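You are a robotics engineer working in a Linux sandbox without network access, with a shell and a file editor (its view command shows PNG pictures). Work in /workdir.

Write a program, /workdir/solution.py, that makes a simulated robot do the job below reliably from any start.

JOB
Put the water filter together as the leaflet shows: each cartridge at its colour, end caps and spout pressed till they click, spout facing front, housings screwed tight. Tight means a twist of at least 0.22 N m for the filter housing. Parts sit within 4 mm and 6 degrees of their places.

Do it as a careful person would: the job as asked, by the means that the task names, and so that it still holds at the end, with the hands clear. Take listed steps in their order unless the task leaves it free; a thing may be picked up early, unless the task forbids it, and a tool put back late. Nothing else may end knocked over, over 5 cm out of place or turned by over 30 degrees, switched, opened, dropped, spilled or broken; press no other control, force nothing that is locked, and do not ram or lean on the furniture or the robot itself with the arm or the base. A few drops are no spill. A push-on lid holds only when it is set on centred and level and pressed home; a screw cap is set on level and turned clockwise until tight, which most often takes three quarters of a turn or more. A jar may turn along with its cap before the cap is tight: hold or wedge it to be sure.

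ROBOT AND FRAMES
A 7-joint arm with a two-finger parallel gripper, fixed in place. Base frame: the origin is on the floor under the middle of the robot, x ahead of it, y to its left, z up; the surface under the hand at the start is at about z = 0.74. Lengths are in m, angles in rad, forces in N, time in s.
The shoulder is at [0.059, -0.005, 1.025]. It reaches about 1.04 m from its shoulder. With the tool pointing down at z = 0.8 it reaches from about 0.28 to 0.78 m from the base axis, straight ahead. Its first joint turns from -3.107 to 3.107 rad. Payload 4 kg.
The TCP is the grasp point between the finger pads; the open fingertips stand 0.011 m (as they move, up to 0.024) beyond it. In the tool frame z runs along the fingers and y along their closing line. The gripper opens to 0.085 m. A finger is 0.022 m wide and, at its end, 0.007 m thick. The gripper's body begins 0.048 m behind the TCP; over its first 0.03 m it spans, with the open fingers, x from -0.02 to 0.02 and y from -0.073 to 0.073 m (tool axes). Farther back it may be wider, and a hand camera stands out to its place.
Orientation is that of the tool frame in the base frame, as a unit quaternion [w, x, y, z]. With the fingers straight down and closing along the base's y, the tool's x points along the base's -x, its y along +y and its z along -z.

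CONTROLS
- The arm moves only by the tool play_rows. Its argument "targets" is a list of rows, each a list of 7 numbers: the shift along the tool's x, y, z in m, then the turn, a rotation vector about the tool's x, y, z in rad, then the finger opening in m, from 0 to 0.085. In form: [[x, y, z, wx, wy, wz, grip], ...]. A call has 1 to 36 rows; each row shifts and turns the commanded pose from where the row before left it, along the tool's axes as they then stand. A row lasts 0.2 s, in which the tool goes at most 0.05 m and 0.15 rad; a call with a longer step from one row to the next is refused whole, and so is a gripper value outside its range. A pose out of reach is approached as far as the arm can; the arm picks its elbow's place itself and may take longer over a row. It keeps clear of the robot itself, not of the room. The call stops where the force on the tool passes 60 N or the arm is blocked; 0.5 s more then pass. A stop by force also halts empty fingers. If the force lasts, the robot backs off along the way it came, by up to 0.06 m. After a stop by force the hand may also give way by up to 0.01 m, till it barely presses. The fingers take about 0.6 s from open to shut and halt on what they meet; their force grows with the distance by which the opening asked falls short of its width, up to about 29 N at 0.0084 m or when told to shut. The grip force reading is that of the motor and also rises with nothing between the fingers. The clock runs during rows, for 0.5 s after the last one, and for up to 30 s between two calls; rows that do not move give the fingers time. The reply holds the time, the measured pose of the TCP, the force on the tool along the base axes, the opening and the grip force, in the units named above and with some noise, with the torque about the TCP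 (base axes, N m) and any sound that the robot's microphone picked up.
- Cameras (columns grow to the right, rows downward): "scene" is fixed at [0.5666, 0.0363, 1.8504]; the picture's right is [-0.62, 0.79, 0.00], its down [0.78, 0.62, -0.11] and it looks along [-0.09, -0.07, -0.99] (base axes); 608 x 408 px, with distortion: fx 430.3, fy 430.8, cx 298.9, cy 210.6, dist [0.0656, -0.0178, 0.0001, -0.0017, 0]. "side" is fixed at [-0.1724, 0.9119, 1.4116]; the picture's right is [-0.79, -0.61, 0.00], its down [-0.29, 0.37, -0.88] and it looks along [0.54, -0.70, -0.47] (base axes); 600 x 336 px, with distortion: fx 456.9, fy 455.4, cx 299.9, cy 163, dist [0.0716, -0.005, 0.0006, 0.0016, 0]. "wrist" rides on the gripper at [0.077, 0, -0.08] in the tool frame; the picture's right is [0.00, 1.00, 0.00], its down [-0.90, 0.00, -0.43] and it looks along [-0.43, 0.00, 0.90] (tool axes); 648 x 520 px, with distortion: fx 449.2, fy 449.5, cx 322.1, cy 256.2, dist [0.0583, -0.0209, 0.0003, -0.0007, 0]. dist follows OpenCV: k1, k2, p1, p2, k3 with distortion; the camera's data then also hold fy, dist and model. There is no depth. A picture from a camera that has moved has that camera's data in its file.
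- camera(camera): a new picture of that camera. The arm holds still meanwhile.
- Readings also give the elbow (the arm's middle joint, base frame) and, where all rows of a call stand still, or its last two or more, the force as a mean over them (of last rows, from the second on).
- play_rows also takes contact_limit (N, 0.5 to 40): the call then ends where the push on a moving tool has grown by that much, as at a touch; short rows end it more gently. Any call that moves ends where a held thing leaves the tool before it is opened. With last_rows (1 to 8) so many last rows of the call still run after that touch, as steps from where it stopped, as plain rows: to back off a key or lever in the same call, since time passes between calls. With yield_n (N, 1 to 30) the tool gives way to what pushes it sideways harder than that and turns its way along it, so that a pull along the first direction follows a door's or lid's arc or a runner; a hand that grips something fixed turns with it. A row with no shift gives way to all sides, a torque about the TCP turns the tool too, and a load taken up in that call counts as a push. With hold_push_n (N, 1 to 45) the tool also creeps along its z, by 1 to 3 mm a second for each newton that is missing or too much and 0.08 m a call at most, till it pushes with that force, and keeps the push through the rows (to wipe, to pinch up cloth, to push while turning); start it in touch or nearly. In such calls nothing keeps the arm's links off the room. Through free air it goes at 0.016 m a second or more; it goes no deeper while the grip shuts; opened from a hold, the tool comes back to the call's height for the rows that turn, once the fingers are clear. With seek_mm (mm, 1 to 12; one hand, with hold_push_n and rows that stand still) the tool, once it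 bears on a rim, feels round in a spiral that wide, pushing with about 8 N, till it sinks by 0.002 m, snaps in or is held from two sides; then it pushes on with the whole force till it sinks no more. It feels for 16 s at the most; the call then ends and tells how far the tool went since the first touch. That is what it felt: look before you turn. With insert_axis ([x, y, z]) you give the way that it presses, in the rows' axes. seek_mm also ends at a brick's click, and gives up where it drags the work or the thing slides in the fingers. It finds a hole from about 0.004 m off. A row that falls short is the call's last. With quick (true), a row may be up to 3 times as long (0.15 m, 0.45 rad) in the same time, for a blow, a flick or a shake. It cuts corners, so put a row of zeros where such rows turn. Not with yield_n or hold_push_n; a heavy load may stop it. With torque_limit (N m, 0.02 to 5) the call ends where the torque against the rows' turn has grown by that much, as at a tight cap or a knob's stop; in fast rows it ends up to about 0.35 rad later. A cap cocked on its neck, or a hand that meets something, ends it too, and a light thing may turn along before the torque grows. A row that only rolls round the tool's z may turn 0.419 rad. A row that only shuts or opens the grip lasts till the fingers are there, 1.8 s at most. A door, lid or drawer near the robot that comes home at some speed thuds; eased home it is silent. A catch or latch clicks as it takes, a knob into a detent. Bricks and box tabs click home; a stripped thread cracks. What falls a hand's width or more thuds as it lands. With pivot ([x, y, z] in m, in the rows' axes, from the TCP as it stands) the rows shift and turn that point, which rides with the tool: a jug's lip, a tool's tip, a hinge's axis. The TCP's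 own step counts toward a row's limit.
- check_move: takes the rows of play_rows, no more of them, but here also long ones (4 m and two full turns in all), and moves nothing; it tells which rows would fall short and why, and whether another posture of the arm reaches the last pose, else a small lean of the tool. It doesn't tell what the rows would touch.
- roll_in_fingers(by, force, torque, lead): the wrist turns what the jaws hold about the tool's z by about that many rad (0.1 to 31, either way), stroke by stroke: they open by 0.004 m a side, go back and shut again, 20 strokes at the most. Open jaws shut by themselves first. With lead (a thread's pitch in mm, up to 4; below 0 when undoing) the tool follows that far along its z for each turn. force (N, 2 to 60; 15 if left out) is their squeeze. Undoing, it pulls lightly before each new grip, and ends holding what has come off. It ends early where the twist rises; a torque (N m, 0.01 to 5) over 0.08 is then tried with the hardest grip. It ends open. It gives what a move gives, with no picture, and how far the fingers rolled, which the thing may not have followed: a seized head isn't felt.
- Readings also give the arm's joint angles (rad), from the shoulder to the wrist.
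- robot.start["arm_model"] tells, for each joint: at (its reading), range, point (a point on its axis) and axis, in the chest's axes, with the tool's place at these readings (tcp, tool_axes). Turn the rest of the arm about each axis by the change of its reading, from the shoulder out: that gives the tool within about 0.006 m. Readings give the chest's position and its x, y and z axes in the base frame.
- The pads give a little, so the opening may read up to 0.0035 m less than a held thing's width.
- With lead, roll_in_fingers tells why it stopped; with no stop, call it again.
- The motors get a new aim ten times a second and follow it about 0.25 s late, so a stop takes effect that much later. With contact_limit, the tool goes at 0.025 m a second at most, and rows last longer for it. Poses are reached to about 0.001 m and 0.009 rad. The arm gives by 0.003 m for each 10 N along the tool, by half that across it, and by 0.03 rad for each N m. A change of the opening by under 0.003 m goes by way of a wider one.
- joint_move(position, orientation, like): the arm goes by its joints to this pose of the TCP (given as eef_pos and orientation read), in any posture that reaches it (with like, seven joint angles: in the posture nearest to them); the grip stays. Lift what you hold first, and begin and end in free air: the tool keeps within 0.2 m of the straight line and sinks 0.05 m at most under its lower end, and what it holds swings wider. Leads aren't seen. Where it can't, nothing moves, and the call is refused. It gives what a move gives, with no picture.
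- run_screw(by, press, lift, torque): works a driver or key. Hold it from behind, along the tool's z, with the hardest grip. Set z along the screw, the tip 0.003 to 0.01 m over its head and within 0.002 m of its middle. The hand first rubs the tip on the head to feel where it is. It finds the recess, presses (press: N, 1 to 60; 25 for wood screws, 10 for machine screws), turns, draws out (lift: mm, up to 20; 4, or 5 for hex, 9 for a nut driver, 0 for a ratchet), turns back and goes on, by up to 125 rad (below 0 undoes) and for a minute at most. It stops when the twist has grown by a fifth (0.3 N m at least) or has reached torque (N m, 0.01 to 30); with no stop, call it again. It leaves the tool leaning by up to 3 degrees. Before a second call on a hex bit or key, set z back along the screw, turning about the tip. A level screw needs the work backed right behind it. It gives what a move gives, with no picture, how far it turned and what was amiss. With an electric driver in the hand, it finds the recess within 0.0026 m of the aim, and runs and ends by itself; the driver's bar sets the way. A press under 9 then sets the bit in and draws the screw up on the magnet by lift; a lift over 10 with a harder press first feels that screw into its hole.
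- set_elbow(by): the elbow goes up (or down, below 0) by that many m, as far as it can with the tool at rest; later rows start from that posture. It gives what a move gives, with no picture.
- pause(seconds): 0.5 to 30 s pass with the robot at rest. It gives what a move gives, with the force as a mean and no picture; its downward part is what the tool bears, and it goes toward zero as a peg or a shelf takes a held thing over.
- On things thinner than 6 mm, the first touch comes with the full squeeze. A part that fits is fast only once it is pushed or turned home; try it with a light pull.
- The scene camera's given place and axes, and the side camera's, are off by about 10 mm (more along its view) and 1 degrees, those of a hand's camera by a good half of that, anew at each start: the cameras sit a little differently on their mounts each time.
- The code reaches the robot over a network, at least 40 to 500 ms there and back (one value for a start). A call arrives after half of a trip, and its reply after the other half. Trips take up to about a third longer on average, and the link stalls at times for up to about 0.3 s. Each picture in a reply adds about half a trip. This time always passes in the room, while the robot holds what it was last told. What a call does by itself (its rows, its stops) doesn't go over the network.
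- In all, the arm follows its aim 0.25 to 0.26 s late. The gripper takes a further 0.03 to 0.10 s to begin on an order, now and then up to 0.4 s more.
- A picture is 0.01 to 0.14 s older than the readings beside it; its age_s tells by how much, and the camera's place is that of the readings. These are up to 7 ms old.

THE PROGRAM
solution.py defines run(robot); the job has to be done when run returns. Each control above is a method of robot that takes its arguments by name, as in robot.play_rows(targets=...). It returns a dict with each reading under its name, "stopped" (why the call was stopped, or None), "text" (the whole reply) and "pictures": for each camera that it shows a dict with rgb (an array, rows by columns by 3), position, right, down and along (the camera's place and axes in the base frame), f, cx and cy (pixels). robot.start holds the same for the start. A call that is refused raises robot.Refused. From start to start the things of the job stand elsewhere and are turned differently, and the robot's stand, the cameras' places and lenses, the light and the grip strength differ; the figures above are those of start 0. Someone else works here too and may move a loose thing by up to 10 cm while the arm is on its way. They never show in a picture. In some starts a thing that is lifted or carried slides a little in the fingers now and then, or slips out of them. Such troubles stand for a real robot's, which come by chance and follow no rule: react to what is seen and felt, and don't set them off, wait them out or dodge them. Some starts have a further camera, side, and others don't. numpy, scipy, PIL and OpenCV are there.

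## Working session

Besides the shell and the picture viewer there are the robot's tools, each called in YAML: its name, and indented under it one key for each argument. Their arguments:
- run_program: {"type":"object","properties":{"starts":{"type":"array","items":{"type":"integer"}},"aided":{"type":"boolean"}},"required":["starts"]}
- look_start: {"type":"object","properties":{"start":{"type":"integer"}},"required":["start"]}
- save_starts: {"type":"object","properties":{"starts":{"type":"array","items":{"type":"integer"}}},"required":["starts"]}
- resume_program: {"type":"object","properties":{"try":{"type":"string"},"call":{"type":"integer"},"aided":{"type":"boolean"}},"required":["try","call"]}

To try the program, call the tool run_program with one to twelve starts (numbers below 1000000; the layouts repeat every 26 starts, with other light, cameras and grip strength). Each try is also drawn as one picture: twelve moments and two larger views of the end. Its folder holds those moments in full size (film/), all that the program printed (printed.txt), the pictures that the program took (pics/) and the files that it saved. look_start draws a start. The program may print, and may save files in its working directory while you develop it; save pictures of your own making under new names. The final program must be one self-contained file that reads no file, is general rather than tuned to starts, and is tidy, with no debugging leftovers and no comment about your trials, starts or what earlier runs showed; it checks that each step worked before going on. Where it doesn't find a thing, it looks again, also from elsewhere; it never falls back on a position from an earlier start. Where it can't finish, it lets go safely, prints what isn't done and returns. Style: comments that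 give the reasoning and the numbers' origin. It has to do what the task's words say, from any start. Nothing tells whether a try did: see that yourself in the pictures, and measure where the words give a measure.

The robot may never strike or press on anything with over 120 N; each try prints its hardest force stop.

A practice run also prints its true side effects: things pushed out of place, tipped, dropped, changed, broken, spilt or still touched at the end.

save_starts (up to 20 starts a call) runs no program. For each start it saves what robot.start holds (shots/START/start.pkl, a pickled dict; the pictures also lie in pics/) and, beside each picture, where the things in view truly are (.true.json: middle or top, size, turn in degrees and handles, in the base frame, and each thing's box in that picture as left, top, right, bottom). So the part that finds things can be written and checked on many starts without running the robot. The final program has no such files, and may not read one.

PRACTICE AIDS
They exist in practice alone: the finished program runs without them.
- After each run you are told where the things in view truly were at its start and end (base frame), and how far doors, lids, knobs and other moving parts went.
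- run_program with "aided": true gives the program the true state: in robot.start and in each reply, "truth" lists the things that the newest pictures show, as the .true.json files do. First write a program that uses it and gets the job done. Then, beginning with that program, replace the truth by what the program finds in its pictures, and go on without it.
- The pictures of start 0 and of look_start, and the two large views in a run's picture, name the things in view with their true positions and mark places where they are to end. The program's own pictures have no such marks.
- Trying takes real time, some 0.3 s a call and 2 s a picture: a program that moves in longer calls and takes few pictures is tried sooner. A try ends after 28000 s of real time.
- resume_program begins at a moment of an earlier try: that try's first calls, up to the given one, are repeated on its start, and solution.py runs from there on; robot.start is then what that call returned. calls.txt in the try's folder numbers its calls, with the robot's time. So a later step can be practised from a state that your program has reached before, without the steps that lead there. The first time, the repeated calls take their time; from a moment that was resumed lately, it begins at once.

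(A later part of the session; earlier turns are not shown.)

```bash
            stopped = arm.call("roll_in_fingers", by=10, force=20, torque=TIGHT, lead=THREAD_PITCH * 1000)
            arm.aim, arm.opening = arm.reading, arm.width
            tight = bool(stopped) and "torque asked" in stopped and arm.reply["fingers rolled"] < 0.2
            if tight:
                break
            arm.wind_wrist(0.3)
        housing.pose = raised(socket, GASKET.height)
        arm.move(backed_off(HOUSING, standing, arm.ordered), 0.015)
        arm.wind_wrist(np.clip(arm.joints[6], -1, 1))
        if not tight:
            raise Trouble("the housing did not come tight")
        bench.check_base([self.look()])
        self.confirm(housing, raised(bench.socket(colour), GASKET.height))

    def fit_spout(self):
        """Once it has clicked the spout won't turn, but before that it can rest in the port.

        Where no grip serves both at the block and facing front, it is set there facing another way, and taken anew.
        """
        arm, bench = self.arm, self.bench
        for _ in range(3):
            # Its bow may not point towards the housings, which lie at -90 degrees from the front.
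            seats = [(0 if yaw == 0 else 4 + abs(yaw), bench.port() @ pose(axes=rot_z(yaw))) for yaw in np.arange(-45, 226, 15) * DEG]
            frame = self.bring(SPOUT, seats, PEG_LENGTH + 0.01)
            if separation(frame, bench.port())[1] < 5 * DEG:
                self.press_home(frame, PEG_LENGTH)
                turned = wrap(heading((arm.tool @ self.held)[:, 0]) - heading(bench.port()[:, 0]))
                self.let_go(bench.port(), "fitted")
                if abs(turned) > 6 * DEG:
                    raise Trouble(f"the spout clicked in {turned / DEG:.0f} degrees off the front")
                return
            # 10 mm up, even the 4 mm that lower() adds stay short of the catch.
            self.lower(raised(frame, 0.01), PEG_LENGTH - 0.01, 3, lambda height: height < 0.002)
            self.let_go(raised(frame, 0.0015) @ pose(axes=rot([0, LEAN_IN_PORT, 0])), "loose")
        raise Trouble("the spout could not be turned to the front")

    def attempt(self, name, step, *arguments):
        """Carry out a step; after any trouble, look round and take it up again."""
        for tried in range(TRIES):
            try:
                if tried:
                    self.stand_clear()
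                    if self.bench.parts:
                        self.look_round()
                step(*arguments)
                print(f"done: {name}")
                return True
            except Trouble as trouble:
                print(f"{name}: {trouble}")
        return False

    def finish(self):
        for action in (self.stand_clear, lambda: self.part and self.put_back(), self.stand_clear):
            try:
                action()
            except Trouble as trouble:
                print(f"on leaving: {trouble}")


def run(robot):
    job = Job(robot)
    steps = [("finding the parts", job.set_out)]
    for name, step in (("gasket", job.fit_gasket), ("cartridge", job.fit_cartridge), ("end cap", job.fit_cap), ("housing", job.fit_housing)):
        steps += [(f"{name} at the {colour} label", step, colour) for colour in SOCKET_X]
    steps.append(("spout", job.fit_spout))
    while steps and job.attempt(*steps[0]):
        steps.pop(0)
    job.finish()
    print("NOT done: " + ", ".join(step[0] for step in steps) if steps else "the filter is assembled")
E
python3 - <<'E'
def sub(f,a,b,n=1):
    s=open(f).read(); assert a in s,(f,a); open(f,'w').write(s.replace(a,b) if n==0 else s.replace(a,b,n))
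sub('src/a_geo.py','from dataclasses','import re\nfrom dataclasses')
sub('src/a_geo.py','def unit(v):','''def separation(a, b):
    """Distance and angle between two poses."""
    return np.linalg.norm((b - a)[:3, 3]), np.linalg.norm(rotvec(a[:3, :3].T @ b[:3, :3]))


def unit(v):''')
sub('src/b_parts.py','DRAIN_RADIUS = 0.006 ','''THREAD_START, THREAD_PITCH = 0.0138, 0.003      # a housing set on its neck stands this high
DRAIN_RADIUS = 0.006 ''')
sub('src/b_parts.py','''# about its hole
''','''# about its hole
LEAN_IN_BLOCK, LEAN_IN_PORT = 1.5 * DEG, 4 * DEG      # the bow's weight tips it as far as the peg's play allows
''')
sub('src/b_parts.py','0.058, -0.003, 0.0, -0.003)','0.058, -0.005, 0.0, -0.005)')
sub('src/d_room.py','''    turn = np.linalg.norm(rotvec(a[:3, :3].T @ b[:3, :3]))
    count = int(np.ceil(1.5 * max(np.linalg.norm((b - a)[:3, 3]) / step, turn / turn_step, 0.1)))''','''    shift, turn = separation(a, b)
    count = int(np.ceil(1.5 * max(shift / step, turn / turn_step, 0.1)))''')
sub('src/d_room.py','''def grip_spot(''','''def overview_pose(around, out):
    """Looking straight down on the table at this bearing and this far out from the shoulder."""
    return camera_pose(np.r_[SHOULDER[:2], TABLE] + rot_z(around) @ [out, 0, 0], 0.59, 0, 25 * DEG)


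def grip_spot(''')
# dev harness
sub('dev.py',"in('Job','Arm'","in('Job','Handler','Arm'")
E
cat > exp.py <<'E'
_run=run; _attempt=Job.attempt; _print=print
def print(*a):
    log('>>>',*a)
    if not a[0].startswith('done'): _print('#%d'%_REC[0].n,*a)
def _att(self,name,step,*a):
    r=_attempt(self,name,step,*a); save(self,name); return r
Job.attempt=_att
_lr=Handler.look_round
def _look_round(self):
    if 'truth' in self.arm.reply:
        o=_REC[0].camera(camera='scene'); log('TRUTH',[(t['name'],t['centre'],t['tilt'],t['yaw']) for t in o['truth']])
    save(self,'look round'); _lr(self); log('STOCK',[(p.kind.name,p.state,mm(p.pose[:3,3])) for p in self.bench.parts])
Handler.look_round=_look_round
def run(robot):
    _REC[0]=Rec(robot)
    try: _run(_REC[0])
    finally: dump()
E
./build.sh dev.py exp.py; python3 sv.py 2>&1 | tail -14; grep -n "tube_sides\|TUBE\b" src/*.py | head
```

```text
start0 rest 1/0 red:0.8,0.9,0.5 yellow:1.2,1.1,1.3 blue:0.5,0.5,0.7 white:1.0 black:0.6 green:0.8 3.5s
start2 leaflet 2/1 rest 1/0 red:0.6,0.6,0.4 yellow:0.1,0.2,0.3 blue:0.9,0.5,0.6 white:0.5 black:0.5 green:0.5 3.3s
start3 rest 1/1 leaflet 7/-1 red:1.0,1.7,1.8 yellow:0.9,1.4,1.0 blue:1.4,1.0,1.0 white:1.0 black:1.6 green:1.2 2.8s
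start5 rest 2/0 leaflet 6/-2 red:1.3,0.7,0.8 yellow:1.8,1.7,1.1 blue:0.7,1.0,2.1 white:2.4 black:1.7 green:1.2 2.6s
start7 rest 2/1 leaflet 2/0 red:0.5,0.6,0.3 yellow:0.9,2.0,1.2 blue:0.1,1.2,2.0 white:1.7 black:2.2 green:2.1 2.5s
start9 leaflet 5/-1 rest 1/-1 red:1.6,1.0,0.9 yellow:1.5,1.0,0.5 blue:0.4,0.5,2.2 white:1.6 black:1.1 green:1.6 2.6s
start10 rest 2/0 red:0.1,0.7,0.5 yellow:0.6,1.1,0.6 blue:0.5,0.5,0.9 white:1.2 black:1.5 green:1.2 2.6s
start12 rest 3/0 leaflet 8/1 red:1.0,1.6,0.9 yellow:1.5,0.9,1.0 blue:0.7,1.2,1.1 white:0.3 black:0.7 green:1.0 2.6s
start15 leaflet 10/2 rest 1/-1 red:1.3,1.9,1.3 yellow:1.2,2.2,1.4 blue:0.4,1.1,0.7 white:1.2 black:1.7 green:1.0 2.6s
start18 leaflet 5/0 rest 2/0 red:1.7,0.9,1.1 yellow:2.2,1.9,2.3 blue:1.5,1.5,1.5 white:2.3 black:2.2 green:1.2 2.6s
start22 leaflet 9/-1 rest 1/-1 red:0.9,1.0,1.0 yellow:1.8,1.1,1.3 blue:0.9,0.9,1.0 white:1.4 black:1.4 green:1.0 2.6s
start24 leaflet 12/0 rest 1/1 red:0.5,0.5,1.2 yellow:0.8,1.4,1.1 blue:0.1,0.4,0.7 white:0.7 black:0.3 green:0.2 2.6s
src/b_parts.py:73:TUBE = np.vstack([lattice([0], [0], np.arange(COLLAR_HEIGHT + 0.002, BOW_LEVEL, 0.002)), bow(np.linspace(0, np.pi, 48)),
src/c_see.py:115:def tube_sides(view, frame, line):
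src/c_see.py:183:                points, normals = (tube_sides if body is TUBE else silhouette)(view, frame, body)
```

```bash
cd /workdir && ls && wc -l src/*.py && cat build.sh && cat dev.py && cat exp.py
```

```text
build.sh
cal1.py
cal_cam.pkl
cal_eef.pkl
col1.py
col2.py
dev.py
ex_lib.py
exp.py
lay.py
lg.sh
lib.py
log.txt
meas.py
mont.py
ov.py
pics
prof.py
rng.py
runs
s1.pkl
shots
solution.py
src
start0
sv.py
sv2.py
t1.py
t10.py
t11.py
t12.py
t13.py
t2.py
t3.py
t4.py
t5.py
t6.py
t7.py
t8.py
t9.py
tr.py
v
  116 src/a_geo.py
  118 src/b_parts.py
  317 src/c_see.py
  175 src/d_room.py
  119 src/e_arm.py
  187 src/f_bench.py
  293 src/g_job.py
  155 src/h_steps.py
 1480 total
#!/bin/bash
# build.sh [dev file]: lib.py = program; solution.py = program + optional dev tail
cd /workdir; cat src/[a-y]_*.py > lib.py; cp lib.py solution.py; [ -n "$1" ] && cat "$@" >> solution.py; python3 -c "import solution"


# ======== dev
import pickle, re, time, sys, os
_LOG=open('log.txt','w'); _FITS=[]; _VIEWS=[]
def log(*a): print(*a,file=_LOG,flush=True)
def mm(v): return np.round(np.asarray(v)*1000,1).tolist()
class Rec:
    def __init__(s,r,n0=0): s.r=r; s.start=r.start; s.Refused=r.Refused; s.n=n0; s.t=r.start.get('time_s',0)
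    def __getattr__(s,name):
        def f(**k):
            o=getattr(s.r,name)(**k); s.n+=1
            fr=sys._getframe(1); ch=[]
            while fr and len(ch)<7:
                if fr.f_code.co_name not in('call','follow','_f','_l','run','f','<module>','<listcomp>'): ch.append(fr.f_code.co_name)
                if fr.f_code.co_name=='run': break
                fr=fr.f_back
            ch='<'.join(ch[:3])
            if name=='camera': log('#%d camera %s'%(s.n,ch)); return o
            s.t=o['time_s']
            ex=[l for l in o['text'].split('\n') if not l.startswith(('chest','elbow','joints allow','time_s','eef_pos','orientation','force:','moment:','width','gripper_force','joint angles'))]
            kk={a:(len(b) if a=='targets' else b) for a,b in k.items() if a not in('like','orientation','position')}
            log('#%d %.1f %s %s %s p=%s F=%s M=%s w=%.1f/%.0f j=%s %s'%(s.n,s.t,name if name!='play_rows' else '',ch,list(kk.items()) if len(kk)>1 or name!='play_rows' else kk['targets'],mm(o['eef_pos']),o['force'],o['moment'],o['width']*1000,o['gripper_force'],np.round(o['joint angles'],1).tolist(),' | '.join(ex)))
            return o
        return f
_REC=[None]
_follow=Arm.follow
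def _f(self,poses,**o):
    r=_follow(self,poses,**o); d=inverse(self.aim)@self.reading
    log('   off',mm((self.reading-self.aim)[:3,3]),mm(rotvec(d[:3,:3]))); return r
Arm.follow=_f
_look=Arm.look
def _l(self):
    v=_look(self); v.n=_REC[0].n; _VIEWS.append((v.n,v.opening,v.wood,self.mount)); log('   bias',mm(self.bias[:3,3]),mm(rotvec(self.bias[:3,:3]))); return v
Arm.look=_l
_fit=fit_outlines
def fit_outlines(views,pieces,start,spread,reach=0.005,axes=np.eye(3),blockers=(),mount=None,pivot=(0,0,0)):
    f=_fit(views,pieces,start,spread,reach,axes,blockers,mount,pivot)
    fr=sys._getframe(1); who=[]
    while fr and len(who)<2:
        if not fr.f_code.co_name.startswith('<'): who.append(fr.f_code.co_name)
        fr=fr.f_back
    if 'find_standing' not in who:
        log('   fit %d %s %s q=%.2f seen=%.2f at=%s d=%s r=%s'%(len(_FITS),'<'.join(who),pieces[0][0],f.quality,f.seen,mm(f.pose[:3,3]),mm(axes.T@(f.pose-start)[:3,3]),np.round(axes.T@rotvec(f.pose[:3,:3]@start[:3,:3].T)/DEG,2).tolist()), mm(f.mount) if mount is not None else '')
        _FITS.append(dict(views=[v.n for v in views],pieces=pieces,start=start,spread=spread,reach=reach,axes=axes,blockers=blockers,pivot=pivot,fit=f.pose))
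    return f
_KINDS={k.name:k for k in (GASKET,CAP,HOUSING,SPOUT,*CARTRIDGES.values())}
class _P(pickle.Pickler):
    def persistent_id(s,o):
        if isinstance(o,Kind): return o.name
        if isinstance(o,Rec): return 'robot'
        if isinstance(o,type) and o.__name__ in('Job','Handler','Arm','Bench','Part','Solid','View','Fit'): return 'cls:'+o.__name__
class _U(pickle.Unpickler):
    def persistent_load(s,i): return _REC[0] if i=='robot' else globals()[i[4:]] if i.startswith('cls:') else _KINDS[i]
def save(job,tag):
    r=job.arm.reply; job.arm.reply=None
    with open('ck_%d.pkl'%_REC[0].n,'wb') as f: _P(f).dump(job)
    job.arm.reply=r; log('=== checkpoint',tag,'call',_REC[0].n); dump()
def dump(): pickle.dump((_VIEWS,_FITS),open('fits.pkl','wb'))
def restore(robot,path):
    rec=_REC[0]=Rec(robot,int(re.search(r'ck_(\d+)',path).group(1)))
    job=_U(open(path,'rb')).load(); job.arm.reply=robot.start
    if 'eef_pos' not in robot.start: job.arm.reply=rec.play_rows(targets=[[0,0,0,0,0,0,float(job.arm.opening)]])
    return job
_run=run; _attempt=Job.attempt; _print=print
def print(*a):
    log('>>>',*a)
    if not a[0].startswith('done'): _print('#%d'%_REC[0].n,*a)
def _att(self,name,step,*a):
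    r=_attempt(self,name,step,*a); save(self,name); return r
Job.attempt=_att
_lr=Handler.look_round
def _look_round(self):
    if 'truth' in self.arm.reply:
        o=_REC[0].camera(camera='scene'); log('TRUTH',[(t['name'],t['centre'],t['tilt'],t['yaw']) for t in o['truth']])
    save(self,'look round'); _lr(self); log('STOCK',[(p.kind.name,p.state,mm(p.pose[:3,3])) for p in self.bench.parts])
Handler.look_round=_look_round
def run(robot):
    _REC[0]=Rec(robot)
    try: _run(_REC[0])
    finally: dump()
```

```bash
cd /workdir && cat src/a_geo.py src/b_parts.py
```

```text
"""Put the three-stage water filter together in the leaflet's order.

Gaskets round the necks, cartridges into the sockets at their colours, end caps on the
cartridges, housings screwed over them, and last the spout, facing the labelled side.

The fits leave about a millimetre of play, so all finding is done with the hand camera:
its mount is first calibrated on the filter base, and then the known outline of each part
is fitted to the pictures, before it is gripped, in the fingers, and once it is in place.
Lengths are in m, angles in rad, forces in N; a pose is a 4 x 4 matrix.
"""
import re
from dataclasses import dataclass
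from functools import lru_cache

import cv2
import numpy as np
from scipy import ndimage
from scipy.optimize import least_squares
from scipy.spatial.transform import Rotation

DEG = np.pi / 180
UP = np.array([0.0, 0.0, 1.0])


class Trouble(Exception):
    """A step did not work out; the text says what was seen or felt."""


# ---------------------------------------------------------------- geometry

def rot(vector):
    return Rotation.from_rotvec(vector).as_matrix()


def rotvec(matrix):
    return Rotation.from_matrix(matrix).as_rotvec()


def rot_z(angle):
    c, s = np.cos(angle), np.sin(angle)
    return np.array([[c, -s, 0], [s, c, 0], [0, 0, 1.0]])


def pose(place=(0, 0, 0), axes=None):
    result = np.eye(4)
    result[:3, 3] = place
    if axes is not None:
        result[:3, :3] = axes
    return result


def inverse(frame):
    return pose(-frame[:3, :3].T @ frame[:3, 3], frame[:3, :3].T)


def carry(frame, points):
    """Points given in a frame, in the coordinates that the frame is given in."""
    return np.asarray(points) @ frame[:3, :3].T + frame[:3, 3]


def raised(frame, height):
    return pose(UP * height) @ frame


def heading(vector):
    return np.arctan2(vector[1], vector[0])


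def lean(frame):
    """Angle between a frame's z and the vertical."""
    return np.arccos(np.clip(frame[2, 2], -1, 1))


def apart(a, b):
    """Level distance between two poses."""
    return np.linalg.norm(a[:2, 3] - b[:2, 3])


def separation(a, b):
    """Distance and angle between two poses."""
    return np.linalg.norm((b - a)[:3, 3]), np.linalg.norm(rotvec(a[:3, :3].T @ b[:3, :3]))


def unit(v):
    return v / np.maximum(np.linalg.norm(v, axis=-1, keepdims=True), 1e-12)


def wrap(angle):
    return (angle + np.pi) % (2 * np.pi) - np.pi


def ramp(x, zero, one):
    return np.clip((x - zero) / (one - zero), 0, 1)


def rings(profile, count=48):
    """Points of a turned shape, from its (radius, height) corners."""
    turn = np.arange(count) * 2 * np.pi / count
    return np.vstack([np.c_[r * np.cos(turn), r * np.sin(turn), np.full(count, z)] for r, z in profile])


def lattice(xs, ys, zs):
    return np.stack(np.meshgrid(xs, ys, zs, indexing="ij"), -1).reshape(-1, 3).astype(float)


def rounded_box(xs, ys, zs, radius):
    inward = np.array([1, -1])
    return np.vstack([lattice(xs + x * inward, ys + y * inward, zs + z * inward)
                      for x, y, z in radius * (1 - unit(lattice([0, 1, 2], [0, 1, 2], [0, 1, 2])[1:]))])


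def border(x0, x1, y0, y1, z, count):
    """Points along the four sides of a level rectangle."""
    return np.vstack([lattice(np.linspace(x0, x1, count), [y0, y1], [z]),
                      lattice([x0, x1], np.linspace(y0, y1, count)[1:-1], [z])])


# ---------------------------------------------------------------- the parts and the hand
# Sizes are the parts' own, measured on close pictures from several sides.

TABLE = 0.74                    # nominal; the calibration on the base measures it anew

# The base's frame lies on its top face at the middle socket: x towards the spout's port,
# and the labelled front towards -y.
PLATE_X, PLATE_Y, PLATE_THICK = (-0.138, 0.182), (-0.06, 0.06), 0.028
PLATE_ROUND = 0.0043            # the radius of its edges
SOCKET_X = {"white": -0.088, "black": 0.0, "green": 0.088}
NECK_RADIUS, NECK_HEIGHT = 0.023, 0.018
PORT_X, PORT_RADIUS, PORT_HEIGHT = 0.154, 0.012, 0.016
LABEL_Y, LABEL_HALF = -0.0445, (0.0274, 0.0084)
THREAD_START, THREAD_PITCH = 0.0138, 0.003      # a housing set on its neck stands this high
DRAIN_RADIUS = 0.006            # the dark hole in each socket's floor

# The spout's frame lies under its collar, with the bow towards +x.
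PEG_LENGTH, COLLAR_RADIUS, COLLAR_HEIGHT = 0.018, 0.010, 0.0265
TUBE_RADIUS, BOW_RADIUS, BOW_LEVEL, NOZZLE_LENGTH = 0.004, 0.030, 0.119, 0.025
BLOCK_X, BLOCK_Y, BLOCK_HEIGHT = (-0.03, 0.06), (-0.035, 0.035), 0.0235     # about its hole
LEAN_IN_BLOCK, LEAN_IN_PORT = 1.5 * DEG, 4 * DEG      # the bow's weight tips it as far as the peg's play allows

REST_HALF, REST_BOARD, REST_HEIGHT, REST_PITCH = (0.125, 0.035), 0.006, 0.016, 0.085
RAILS_HALF = 0.019              # each gasket lies on two rails that run across the rest
CARTRIDGE_BODY = 0.085
HOUSING_FOOT = ((0.0277, 0), (0.0277, 0.013))      # clear plastic joins this band to the top one
NIPPLE = ((0.008, CARTRIDGE_BODY), (0.008, 0.091), (0.0065, 0.093))

# The leaflet is an A3 sheet that leans back from its lower edge, towards +x, over a foot.
SHEET_HALF, SHEET_BACK, SHEET_HEIGHT, SHEET_FOOT = 0.21, 0.134, 0.265, 0.193


@dataclass(frozen=True, eq=False)
class Kind:
    """A sort of part. Its frame lies at the middle of its foot, z along its axis."""
    name: str
    colour: str
    radius: float
    height: float
    profile: tuple              # what has that colour, as (radius, height) corners
    grip_width: float
    grip_level: float           # the height on the axis that is gripped ...
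    grip_inset: float           # ... by the spot this far behind the fingertips
    tip_floor: float            # the fingertips stay above this height on the part


def cartridge(colour):
    body = ((0.016, 0), (0.018, 0.002), (0.018, 0.0844), (0.0172, CARTRIDGE_BODY))
    return Kind(colour + " cartridge", colour, 0.018, 0.093, body, 0.036, 0.067, 0.017, 0.002)


GASKET = Kind("gasket", "red", 0.029, 0.005,
              ((0.0282, -0.0003), (0.0288, 0.0005), (0.0288, 0.0052), (0.0282, 0.0055)),
              0.058, -0.005, 0.0, -0.005)
CARTRIDGES = {colour: cartridge(colour) for colour in SOCKET_X}
CAP = Kind("end cap", "yellow", 0.014, 0.014, ((0.014, 0), (0.014, 0.012), (0.012, 0.014)),
           0.028, 0.005, 0.003, 0.002)
HOUSING = Kind("housing", "blue", 0.028, 0.110,
               ((0.0272, 0.087), (0.0272, 0.107), (0.0245, 0.110)),
               0.0545, 0.098, 0.012, 0.002)
SPOUT = Kind("spout", "grey", COLLAR_RADIUS, BOW_LEVEL + BOW_RADIUS + TUBE_RADIUS,
             ((COLLAR_RADIUS, 0), (COLLAR_RADIUS, COLLAR_HEIGHT - 0.001), (COLLAR_RADIUS - 0.001, COLLAR_HEIGHT)),
             2 * TUBE_RADIUS, BOW_LEVEL + BOW_RADIUS, 0.016, 0.002)


def bow(turns):
    """Points on the middle line of the spout's bow; the turn runs from the stem (0) to the nozzle (pi)."""
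    turns = np.asarray(turns)
    return np.c_[BOW_RADIUS * (1 - np.cos(turns)), 0 * turns, BOW_LEVEL + BOW_RADIUS * np.sin(turns)]


TUBE = np.vstack([lattice([0], [0], np.arange(COLLAR_HEIGHT + 0.002, BOW_LEVEL, 0.002)), bow(np.linspace(0, np.pi, 48)),
                  lattice([2 * BOW_RADIUS], [0], BOW_LEVEL - np.arange(0.002, NOZZLE_LENGTH, 0.002))])


@lru_cache(maxsize=None)
def skin(kind):
    """A few points on a part's surface, for working out clearances."""
    if kind is SPOUT:
        return np.vstack([rings([(COLLAR_RADIUS, z) for z in (0, COLLAR_HEIGHT)], 6),
                          lattice([0], [0], np.linspace(-PEG_LENGTH, BOW_LEVEL, 10)),
                          bow(np.linspace(0, np.pi, 7)), [[2 * BOW_RADIUS, 0, BOW_LEVEL - 0.02]]])
    return rings([(kind.radius, z) for z in np.linspace(0, kind.height, 2 + int(kind.height / 0.03))], 12)


# The hand camera's nominal seat in the tool frame; its axes are right, down and along.
CAMERA = pose([0.077, 0, -0.08], np.array([[0, 1, 0], [-0.90273, 0, -0.43020], [-0.43020, 0, 0.90273]]).T)
OPEN, PAD_HALF = 0.085, 0.011


def fingertip(opening):
    """How far the fingertips stand beyond the TCP: they swing on links (touched off on the table)."""
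    return np.interp(opening, [0, 0.028, 0.04, 0.056, 0.07, OPEN], [0.0239, 0.0236, 0.0224, 0.0198, 0.0162, 0.0108])


def finger_pieces(opening):
    """The fingers as convex pieces in the tool frame: (half width in x, corners in y and z)."""
    y, tip = opening / 2, fingertip(opening)
    one = [(PAD_HALF, [(y, tip), (y + 0.0075, tip), (y + 0.0075, tip - 0.04), (y, tip - 0.04)]),
           (PAD_HALF, [(y + 0.0075, tip - 0.007), (y + 0.013, tip - 0.012), (y + 0.014, tip - 0.04), (y + 0.0075, tip - 0.04)]),
           (0.02, [(y, tip - 0.042), (y + 0.014, tip - 0.04), (y + 0.031, tip - 0.05), (0.074, -0.08), (0.06, -0.11), (0, -0.11)])]
    return [(half, np.array(corners) * [side, 1]) for side in (1, -1) for half, corners in one]


@lru_cache(maxsize=64)
def hand_skin(opening):
    """Points on the hand, its camera and the wrist, in the tool frame."""
    points = []
    for half, corners in finger_pieces(opening):
        for a, b in zip(corners, np.roll(corners, -1, 0)):
            for y, z in np.linspace(a, b, 1 + int(np.linalg.norm(b - a) / 0.015), endpoint=False):
                points += [(x, y, z) for x in (-half, 0, half)]
    wrist = rings([(0.047, z) for z in np.linspace(-0.33, -0.085, 8)], 10)
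    camera = lattice([0.04, 0.06, 0.08, 0.102], [-0.026, 0, 0.026], [-0.115, -0.068])
    wrist_camera = lattice([0.06, 0.095], [-0.05, -0.017, 0.017, 0.05], [-0.19, -0.14])
    return np.vstack([points, wrist, camera, wrist_camera])
```

```bash
cd /workdir && cat src/c_see.py
```

```text
# ---------------------------------------------------------------- pictures

def sample(image, pixels):
    pixels = np.asarray(pixels, np.float32)
    return cv2.remap(image, pixels[..., 0], pixels[..., 1], cv2.INTER_LINEAR, borderMode=cv2.BORDER_REPLICATE)


def wood_colour(rgb):
    """The table's colour in a picture, and the share of the picture that it takes."""
    pixels = rgb[::4, ::4].reshape(-1, 3)
    log = np.log(pixels + 4)
    warm = (log[:, 0] - log[:, 2] > 0.28) & (log[:, 0] - log[:, 1] < 0.55) & (log[:, 1] - log[:, 2] < 0.7)
    return (np.median(pixels[warm], 0) if warm.any() else np.median(pixels, 0)), warm.mean()


class View:
    """One picture of the hand camera, with its geometry and its colours."""

    WOOD = np.array([1.31, 1.0, 0.75], np.float32)      # the table's colour where white is white

    def __init__(self, picture, opening, mount, wood=None):
        self.rgb = np.asarray(picture["rgb"], np.float32)
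        self.size = np.array(self.rgb.shape[1::-1])
        self.focal = np.array([picture["f"], picture.get("fy", picture["f"])])
        self.centre = np.array([picture["cx"], picture["cy"]])
        self.dist = np.asarray(picture.get("dist", np.zeros(5)), float)
        axes = Rotation.from_matrix(np.array([picture["right"], picture["down"], picture["along"]]).T).as_matrix()
        self.given = pose(picture["position"], axes)
        # The given place follows the hand itself, more truly than the joint readings do.
        self.tool = self.given @ inverse(CAMERA)
        self.opening = opening
        self.set_mount(mount)
        # The table is the reference for the light: its hue from a wide view, its brightness from this one.
        own, share = wood_colour(self.rgb)
        self.wood = own if wood is None else wood * (own[1] / wood[1] if share > 0.15 else 1)
        self.maps = {}

    def set_mount(self, mount):
        self.camera = self.given @ pose(mount[:3], rot(mount[3:]))
        self.place = self.camera[:3, 3]

    def project(self, points):
        q = (np.asarray(points) - self.place) @ self.camera[:3, :3]
        depth = np.maximum(q[..., 2], 1e-3)
        # Far outside the picture the lens formula would fold points back in.
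        x, y = np.clip(q[..., 0] / depth, -1.3, 1.3), np.clip(q[..., 1] / depth, -1.3, 1.3)
        k1, k2, p1, p2, k3 = self.dist
        r2 = x * x + y * y
        gain = 1 + r2 * (k1 + r2 * (k2 + r2 * k3))
        u = x * gain + 2 * p1 * x * y + p2 * (r2 + 2 * x * x)
        v = y * gain + p1 * (r2 + 2 * y * y) + 2 * p2 * x * y
        return np.stack([u, v], -1) * self.focal + self.centre

    def pixels_per_metre(self, point):
        return self.focal[0] / np.linalg.norm(point - self.place)

    def colour(self, name):
        """How much each pixel is of the named colour, from 0 to 1."""
        if not self.maps:
            light = cv2.GaussianBlur(self.rgb, (0, 0), 0.7) * (self.WOOD / self.wood).astype(np.float32)
            log = np.log(light + 0.04)
            # Log ratios to green don't change in shade. They are: wood (0.26, -0.27), white and black
            # about (0, 0), red (0.9, -0.3), yellow (0.24, -1.45), green (-0.6, -0.43), blue (-0.5, 0.5).
            r, b, bright = log[..., 0] - log[..., 1], log[..., 2] - log[..., 1], light[..., 1]
            grey = ramp(b - r, -0.42, -0.24) * ramp(r, -0.32, -0.16)
            woody = ramp(np.hypot(r - 0.26, b + 0.32), 0.3, 0.16)
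            self.maps = {
                "red": ramp(r, 0.42, 0.68) * ramp(b, -0.9, -0.7),
                "yellow": ramp(b, -0.6, -1.0) * ramp(r, 0.7, 0.55),
                "green": ramp(r, -0.1, -0.4) * ramp(b, -0.08, -0.22),
                "blue": ramp(b - r, 0.3, 0.7) * ramp(b, 0.08, 0.22),
                "grey": grey,
                "glassy": ramp(b - r, -0.4, -0.2) * ramp(b, -0.25, -0.1),               # a housing, bands and all
                "white": grey * ramp(bright, 0.6, 0.9),
                "black": grey * ramp(bright, 0.95, 0.7),
                "wood": woody,
                "pale": woody * ramp(bright, 1.05, 1.35) * ramp(b + r, 0.0, -0.1),     # the block and the rest
                "dark": np.clip(1 - light[..., 0] / 2, 0, 1),                          # print on the white base
            }
            self.maps["near blue"] = cv2.dilate(ramp(b - r, 0.15, 0.45) * ramp(b, 0.0, 0.15), np.ones((5, 5), np.uint8))
        return self.maps[name]

    def clear(self, blockers=()):
        """1 where neither the fingers nor the given convex bodies cover the picture, else 0."""
        mask = np.ones(self.rgb.shape[:2], np.uint8)
        fingers = [carry(self.tool, np.vstack([np.c_[np.full(len(c), x), c] for x in (-half, half)]))
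                   for half, c in finger_pieces(self.opening)]
        for body in [*fingers, *blockers]:
            # Only what lies before the lens can be drawn.
            body = body[(body - self.place) @ self.camera[:3, 2] > 0.005]
            if len(body) > 2:
                cv2.fillConvexPoly(mask, cv2.convexHull(np.round(self.project(body)).astype(np.int32)), 0)
        return cv2.erode(mask, np.ones((7, 7), np.uint8), borderValue=0).astype(np.float32)


# ---------------------------------------------------------------- fitting outlines

def silhouette(view, frame, body):
    """Points of a convex body that lie on its outline in a view, and the outline's outward normals."""
    pixels = view.project(carry(frame, body))
    a = cv2.convexHull(pixels.astype(np.float32), returnPoints=False)[:, 0]
    b = np.roll(a, -1)
    side = pixels[b] - pixels[a]
    length = np.maximum(np.linalg.norm(side, axis=1), 1e-9)
    ends = np.r_[0, np.cumsum(length)]
    marks = np.arange(0, ends[-1], max(1.5, ends[-1] / 150))
    k = np.searchsorted(ends, marks, "right") - 1
    share = ((marks - ends[k]) / length[k])[:, None]
    normals = unit(np.c_[side[k, 1], -side[k, 0]])
    normals *= np.sign(((pixels[a[k]] - pixels[a].mean(0)) * normals).sum(1))[:, None]
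    return body[a[k]] * (1 - share) + body[b[k]] * share, normals


def tube_sides(view, frame, line):
    """The same for the spout's tube, given by its middle line."""
    eye = carry(inverse(frame), view.place)
    side = TUBE_RADIUS * unit(np.cross(np.gradient(line, axis=0), line - eye))
    middles = np.vstack([line, line])
    points = middles + np.vstack([side, -side])
    return points, unit(view.project(carry(frame, points)) - view.project(carry(frame, middles)))


def find_edges(view, colour, pixels, normals, reach):
    """Along each normal, the spot where the colour ends, and whether there is one within reach.

    The colour "any" stands for every change of light or hue: white on white and chrome have no other.
    """
    steps = np.arange(-reach - 4, reach + 4.01, 0.5)
    lines = pixels[:, None] + steps[None, :, None] * normals[:, None]
    light = sample(view.rgb, lines)
    if colour == "any":
        drop = 2 * np.linalg.norm(ndimage.gaussian_filter1d(np.log(light + 15), 2, order=1, axis=1), axis=2)
    else:
        drop = -2 * ndimage.gaussian_filter1d(sample(view.colour(colour), lines), 2, order=1, axis=1)
    best = (drop * (abs(steps) <= reach) * (1 - 0.4 * (steps / reach) ** 2)).argmax(1)
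    # The colour maps are not linear in the light, so the exact spot is the raw picture's steepest change.
    change = (ndimage.gaussian_filter1d(light, 1.2, order=1, axis=1) ** 2).sum(2)
    offset = steps[best]
    for _ in range(3):
        weight = change * np.exp(-0.5 * ((steps - offset[:, None]) / 1.2) ** 2) + 1e-12
        offset = (weight * steps).sum(1) / weight.sum(1)
    return pixels + offset[:, None] * normals, drop[np.arange(len(best)), best] > (0.05 if colour in ("dark", "any") else 0.1)


@dataclass
class Fit:
    pose: np.ndarray
    quality: float              # the share of the visible outline that lies on an edge
    seen: float                 # the share of the outline that is visible
    mount: np.ndarray = None


def fit_outlines(views, pieces, start, spread, reach=0.005, axes=np.eye(3), blockers=(), mount=None, pivot=(0, 0, 0)):
    """Move a part until its outlines lie on the pictures' edges.

    pieces are (colour, convex body) in the part's frame. spread holds the expected error of the
    start in three shifts and three turns about the given axes; 0 keeps one fixed. With mount, the
    camera's seat is fitted as well.
    """
    spread = np.r_[spread, [0.006] * 3 + [0.012] * 3 if mount is not None else [0] * 6]
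    free = spread > 0

    def unpack(x):
        step = np.zeros(12)
        step[free] = x * spread[free]
        if mount is not None:
            for view in views:
                view.set_mount(mount + step[6:])
        return pose(carry(start, pivot) + axes @ step[:3], rot(axes @ step[3:6]) @ start[:3, :3]) @ inverse(pose(pivot)), step[6:]

    def misfit(x):
        frame = unpack(x)[0]
        return np.concatenate([((v.project(carry(frame, p)) - e) * n).sum(1) for v, p, e, n in found] + [0.5 * x])

    x, frame = np.zeros(free.sum()), start
    masks = [view.clear(blockers) for view in views]
    widest = max(3.0, reach * max(view.pixels_per_metre(start[:3, 3]) for view in views))
    for pixels_reach in [*np.geomspace(widest, 2.5, 2 + int(np.log2(widest / 2.5) * 1.5)), 2.5]:
        found, visible, total = [], 0, 0
        for view, mask in zip(views, masks):
            for colour, body in pieces:
                points, normals = (tube_sides if body is TUBE else silhouette)(view, frame, body)
                pixels = view.project(carry(frame, points))
                shown = sample(mask, pixels[None])[0] > 0.5 if len(pixels) else np.zeros(0, bool)
                visible, total = visible + shown.sum(), total + len(shown)
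                if shown.any():
                    edges, good = find_edges(view, colour, pixels[shown], normals[shown], pixels_reach)
                    found.append((view, points[shown][good], edges[good], normals[shown][good]))
        if sum(len(f[1]) for f in found) < 12:
            return Fit(start, 0.0, visible / max(total, 1), mount)
        if free.any():
            x = least_squares(misfit, x, loss="cauchy", f_scale=max(0.4, pixels_reach / 4), max_nfev=20).x
        frame = unpack(x)[0]
    on_edge = (abs(misfit(x)[:sum(len(f[1]) for f in found)]) < 1.2).sum()
    return Fit(frame, on_edge / visible, visible / total, None if mount is None else mount + unpack(x)[1])


@lru_cache(maxsize=None)
def part_pieces(kind):
    """A part's coloured outline, and a second one that holds where gloss or a like background spoils the first."""
    body = rings(kind.profile)
    if kind is SPOUT:
        return [("any", body)]
    if kind is GASKET:
        return [(kind.colour, body)]
    second = HOUSING_FOOT + kind.profile if kind is HOUSING else kind.profile[-1:] if kind is CAP else NIPPLE
    return [(kind.colour, body), ("any", rings(second))]


@lru_cache(maxsize=None)
def base_pieces(drains):
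    """The base's outline, its two dark labels and, while the sockets are empty, their drain holes."""
    pieces = [("grey", rounded_box(PLATE_X, PLATE_Y, (-PLATE_THICK, 0), PLATE_ROUND))]
    for colour in ("black", "green"):
        pieces.append(("dark", lattice(SOCKET_X[colour] + np.array([-1, 1]) * LABEL_HALF[0],
                                       LABEL_Y + np.array([-1, 1]) * LABEL_HALF[1], [0])))
    if drains:
        pieces += [("dark", rings([(DRAIN_RADIUS, 0.0003)], 24) + [at, 0, 0]) for at in SOCKET_X.values()]
    return pieces


BLOCK_PIECES = [("any", rounded_box(BLOCK_X, BLOCK_Y, (0, BLOCK_HEIGHT), 0.002))]


# ---------------------------------------------------------------- searching the table

def search(views, probes, level, yaws=(0.0,), around=None, blockers=(), count=1, gap=0.03):
    """The best places for a pattern that stands at the given height, as (score, pose).

    probes are (colour, weight, points): the colour should show at those points of the pattern, or,
    with a weight below 0, should not. Each probe scores its weight times a mean from -0.5 to 0.5.
    """
    cell = 0.004 if around is None else 0.003
    (x0, x1), (y0, y1) = ((0.1, 1.2), (-0.85, 0.85)) if around is None else [(c - 0.22, c + 0.22) for c in around[:2]]
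    xs, ys = np.arange(x0, x1, cell), np.arange(y0, y1, cell)
    margin = int(max(np.linalg.norm(points[:, :2], axis=1).max() for _, _, points in probes) / cell) + 2
    masks = [view.clear(blockers) for view in views]
    layers = {}
    for z in {z for _, _, points in probes for z in points[:, 2]}:
        grid = lattice(xs, ys, [level + z]).reshape(len(xs), len(ys), 3)
        pixels = [view.project(grid) for view in views]
        shown = [sample(mask, p) for mask, p in zip(masks, pixels)]
        for colour in {colour for colour, _, points in probes if z in points[:, 2]}:
            layer = sum(s * (sample(view.colour(colour), p) - 0.5) for view, p, s in zip(views, pixels, shown))
            layers[colour, z] = np.pad(layer / np.maximum(sum(shown), 1), margin)
    best, best_yaw = np.full((len(xs), len(ys)), -np.inf, np.float32), np.zeros((len(xs), len(ys)))
    for yaw in yaws:
        score = np.zeros_like(best)
        for colour, weight, points in probes:
            part = np.zeros_like(best)
            for (i, j), z in zip(np.round((points @ rot_z(yaw).T)[:, :2] / cell).astype(int) + margin, points[:, 2]):
                part += layers[colour, z][i:i + len(xs), j:j + len(ys)]
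            score += part * (weight / len(points))
        best_yaw[score > best] = yaw
        best = np.maximum(best, score)
    results = []
    for _ in range(count):
        i, j = np.unravel_index(best.argmax(), best.shape)
        results.append((float(best[i, j]), pose([xs[i], ys[j], level], rot_z(best_yaw[i, j]))))
        best[np.hypot(xs[:, None] - xs[i], ys[None] - ys[j]) < gap] = -np.inf
    return results


@lru_cache(maxsize=None)
def part_probes(kind):
    """A standing round part: its colour inside its outline, and not just outside."""
    r, top = kind.radius, kind.profile[-1][1]
    if kind is GASKET:
        return [("red", 1, rings([(0.0265, 0.004)], 16)), ("red", -1, rings([(0.017, 0.004), (0.037, 0.004)], 8))]
    if kind is HOUSING:
        return [("glassy", 0.7, rings([(0.02, z) for z in (0.005, 0.055, 0.107)], 8)),
                ("near blue", 0.6, rings([(0.026, 0.107), (0.0265, 0.095)], 12)),
                ("glassy", -0.7, rings([(r + 0.008, 0.107), (r + 0.008, 0.005)], 10))]
    return [(kind.colour, 1, rings([(0.75 * r, top * share) for share in (0.05, 0.5, 0.95)], 8)),
            (kind.colour, -1, rings([(r + 0.008, 0.0), (r + 0.008, top)], 10))]


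def base_probes():
    (x0, x1), (y0, y1) = PLATE_X, PLATE_Y
    return [("white", 1, border(x0 + 0.006, x1 - 0.006, y0 + 0.004, y1 - 0.004, 0, 8)),
            ("white", -1, border(x0 - 0.012, x1 + 0.012, y0 - 0.012, y1 + 0.012, 0, 8)),
            ("green", 0.3, lattice(SOCKET_X["green"] + np.array([-0.018, 0, 0.018]), [LABEL_Y], [0])),
            ("black", 0.3, lattice([-0.018, 0, 0.018], [LABEL_Y], [0]))]


def leaflet_probes():
    slope = SHEET_BACK / SHEET_HEIGHT

    def sheet(ys, heights):
        return np.array([(z * slope, y, z) for y in ys for z in heights])

    across, sides = np.linspace(-0.2, 0.2, 7), np.array([-1, 1])
    return [("white", 0.5, sheet(across, [0.008, 0.12, 0.25])),
            ("wood", 0.5, lattice([-0.012], across, [0.0])),
            ("white", 0.5, sheet(sides * (SHEET_HALF - 0.008), [0.008, 0.06, 0.12])),
            ("white", -0.5, sheet(sides * (SHEET_HALF + 0.012), [0.008, 0.06, 0.12]))]


def block_probes():
    (x0, x1), (y0, y1) = BLOCK_X, BLOCK_Y
    return [("pale", 1, border(x0 + 0.005, x1 - 0.005, y0 + 0.005, y1 - 0.005, BLOCK_HEIGHT, 5)),
            ("pale", -1, border(x0 - 0.008, x1 + 0.008, y0 - 0.008, y1 + 0.008, BLOCK_HEIGHT, 5))]


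def spout_probes():
    """Chrome shows grey only where it faces up: along the bow's back and on the collar's shoulder."""
    back = np.round(bow(np.array([45, 65, 90, 115, 135]) * DEG) + [0.003, 0, 0.002], 3)
    return [("grey", 1, back), ("grey", -1, np.vstack([back + [0, 0.011, 0], back - [0, 0.011, 0]])),
            ("grey", 0.6, rings([(0.0075, COLLAR_HEIGHT)], 8)), ("grey", -0.3, rings([(0.017, COLLAR_HEIGHT)], 8))]


def rest_probes():
    x, y = REST_HALF
    return [("pale", 1, border(0.004 - x, x - 0.004, 0.004 - y, y - 0.004, REST_BOARD, 9)),
            ("pale", -1, border(-x - 0.008, x + 0.008, -y - 0.008, y + 0.008, REST_BOARD, 9)),
            ("red", 0.5, np.vstack([rings([(0.0265, REST_HEIGHT + 0.004)], 8) + [i * REST_PITCH, 0, 0] for i in (-1, 0, 1)]))]
```

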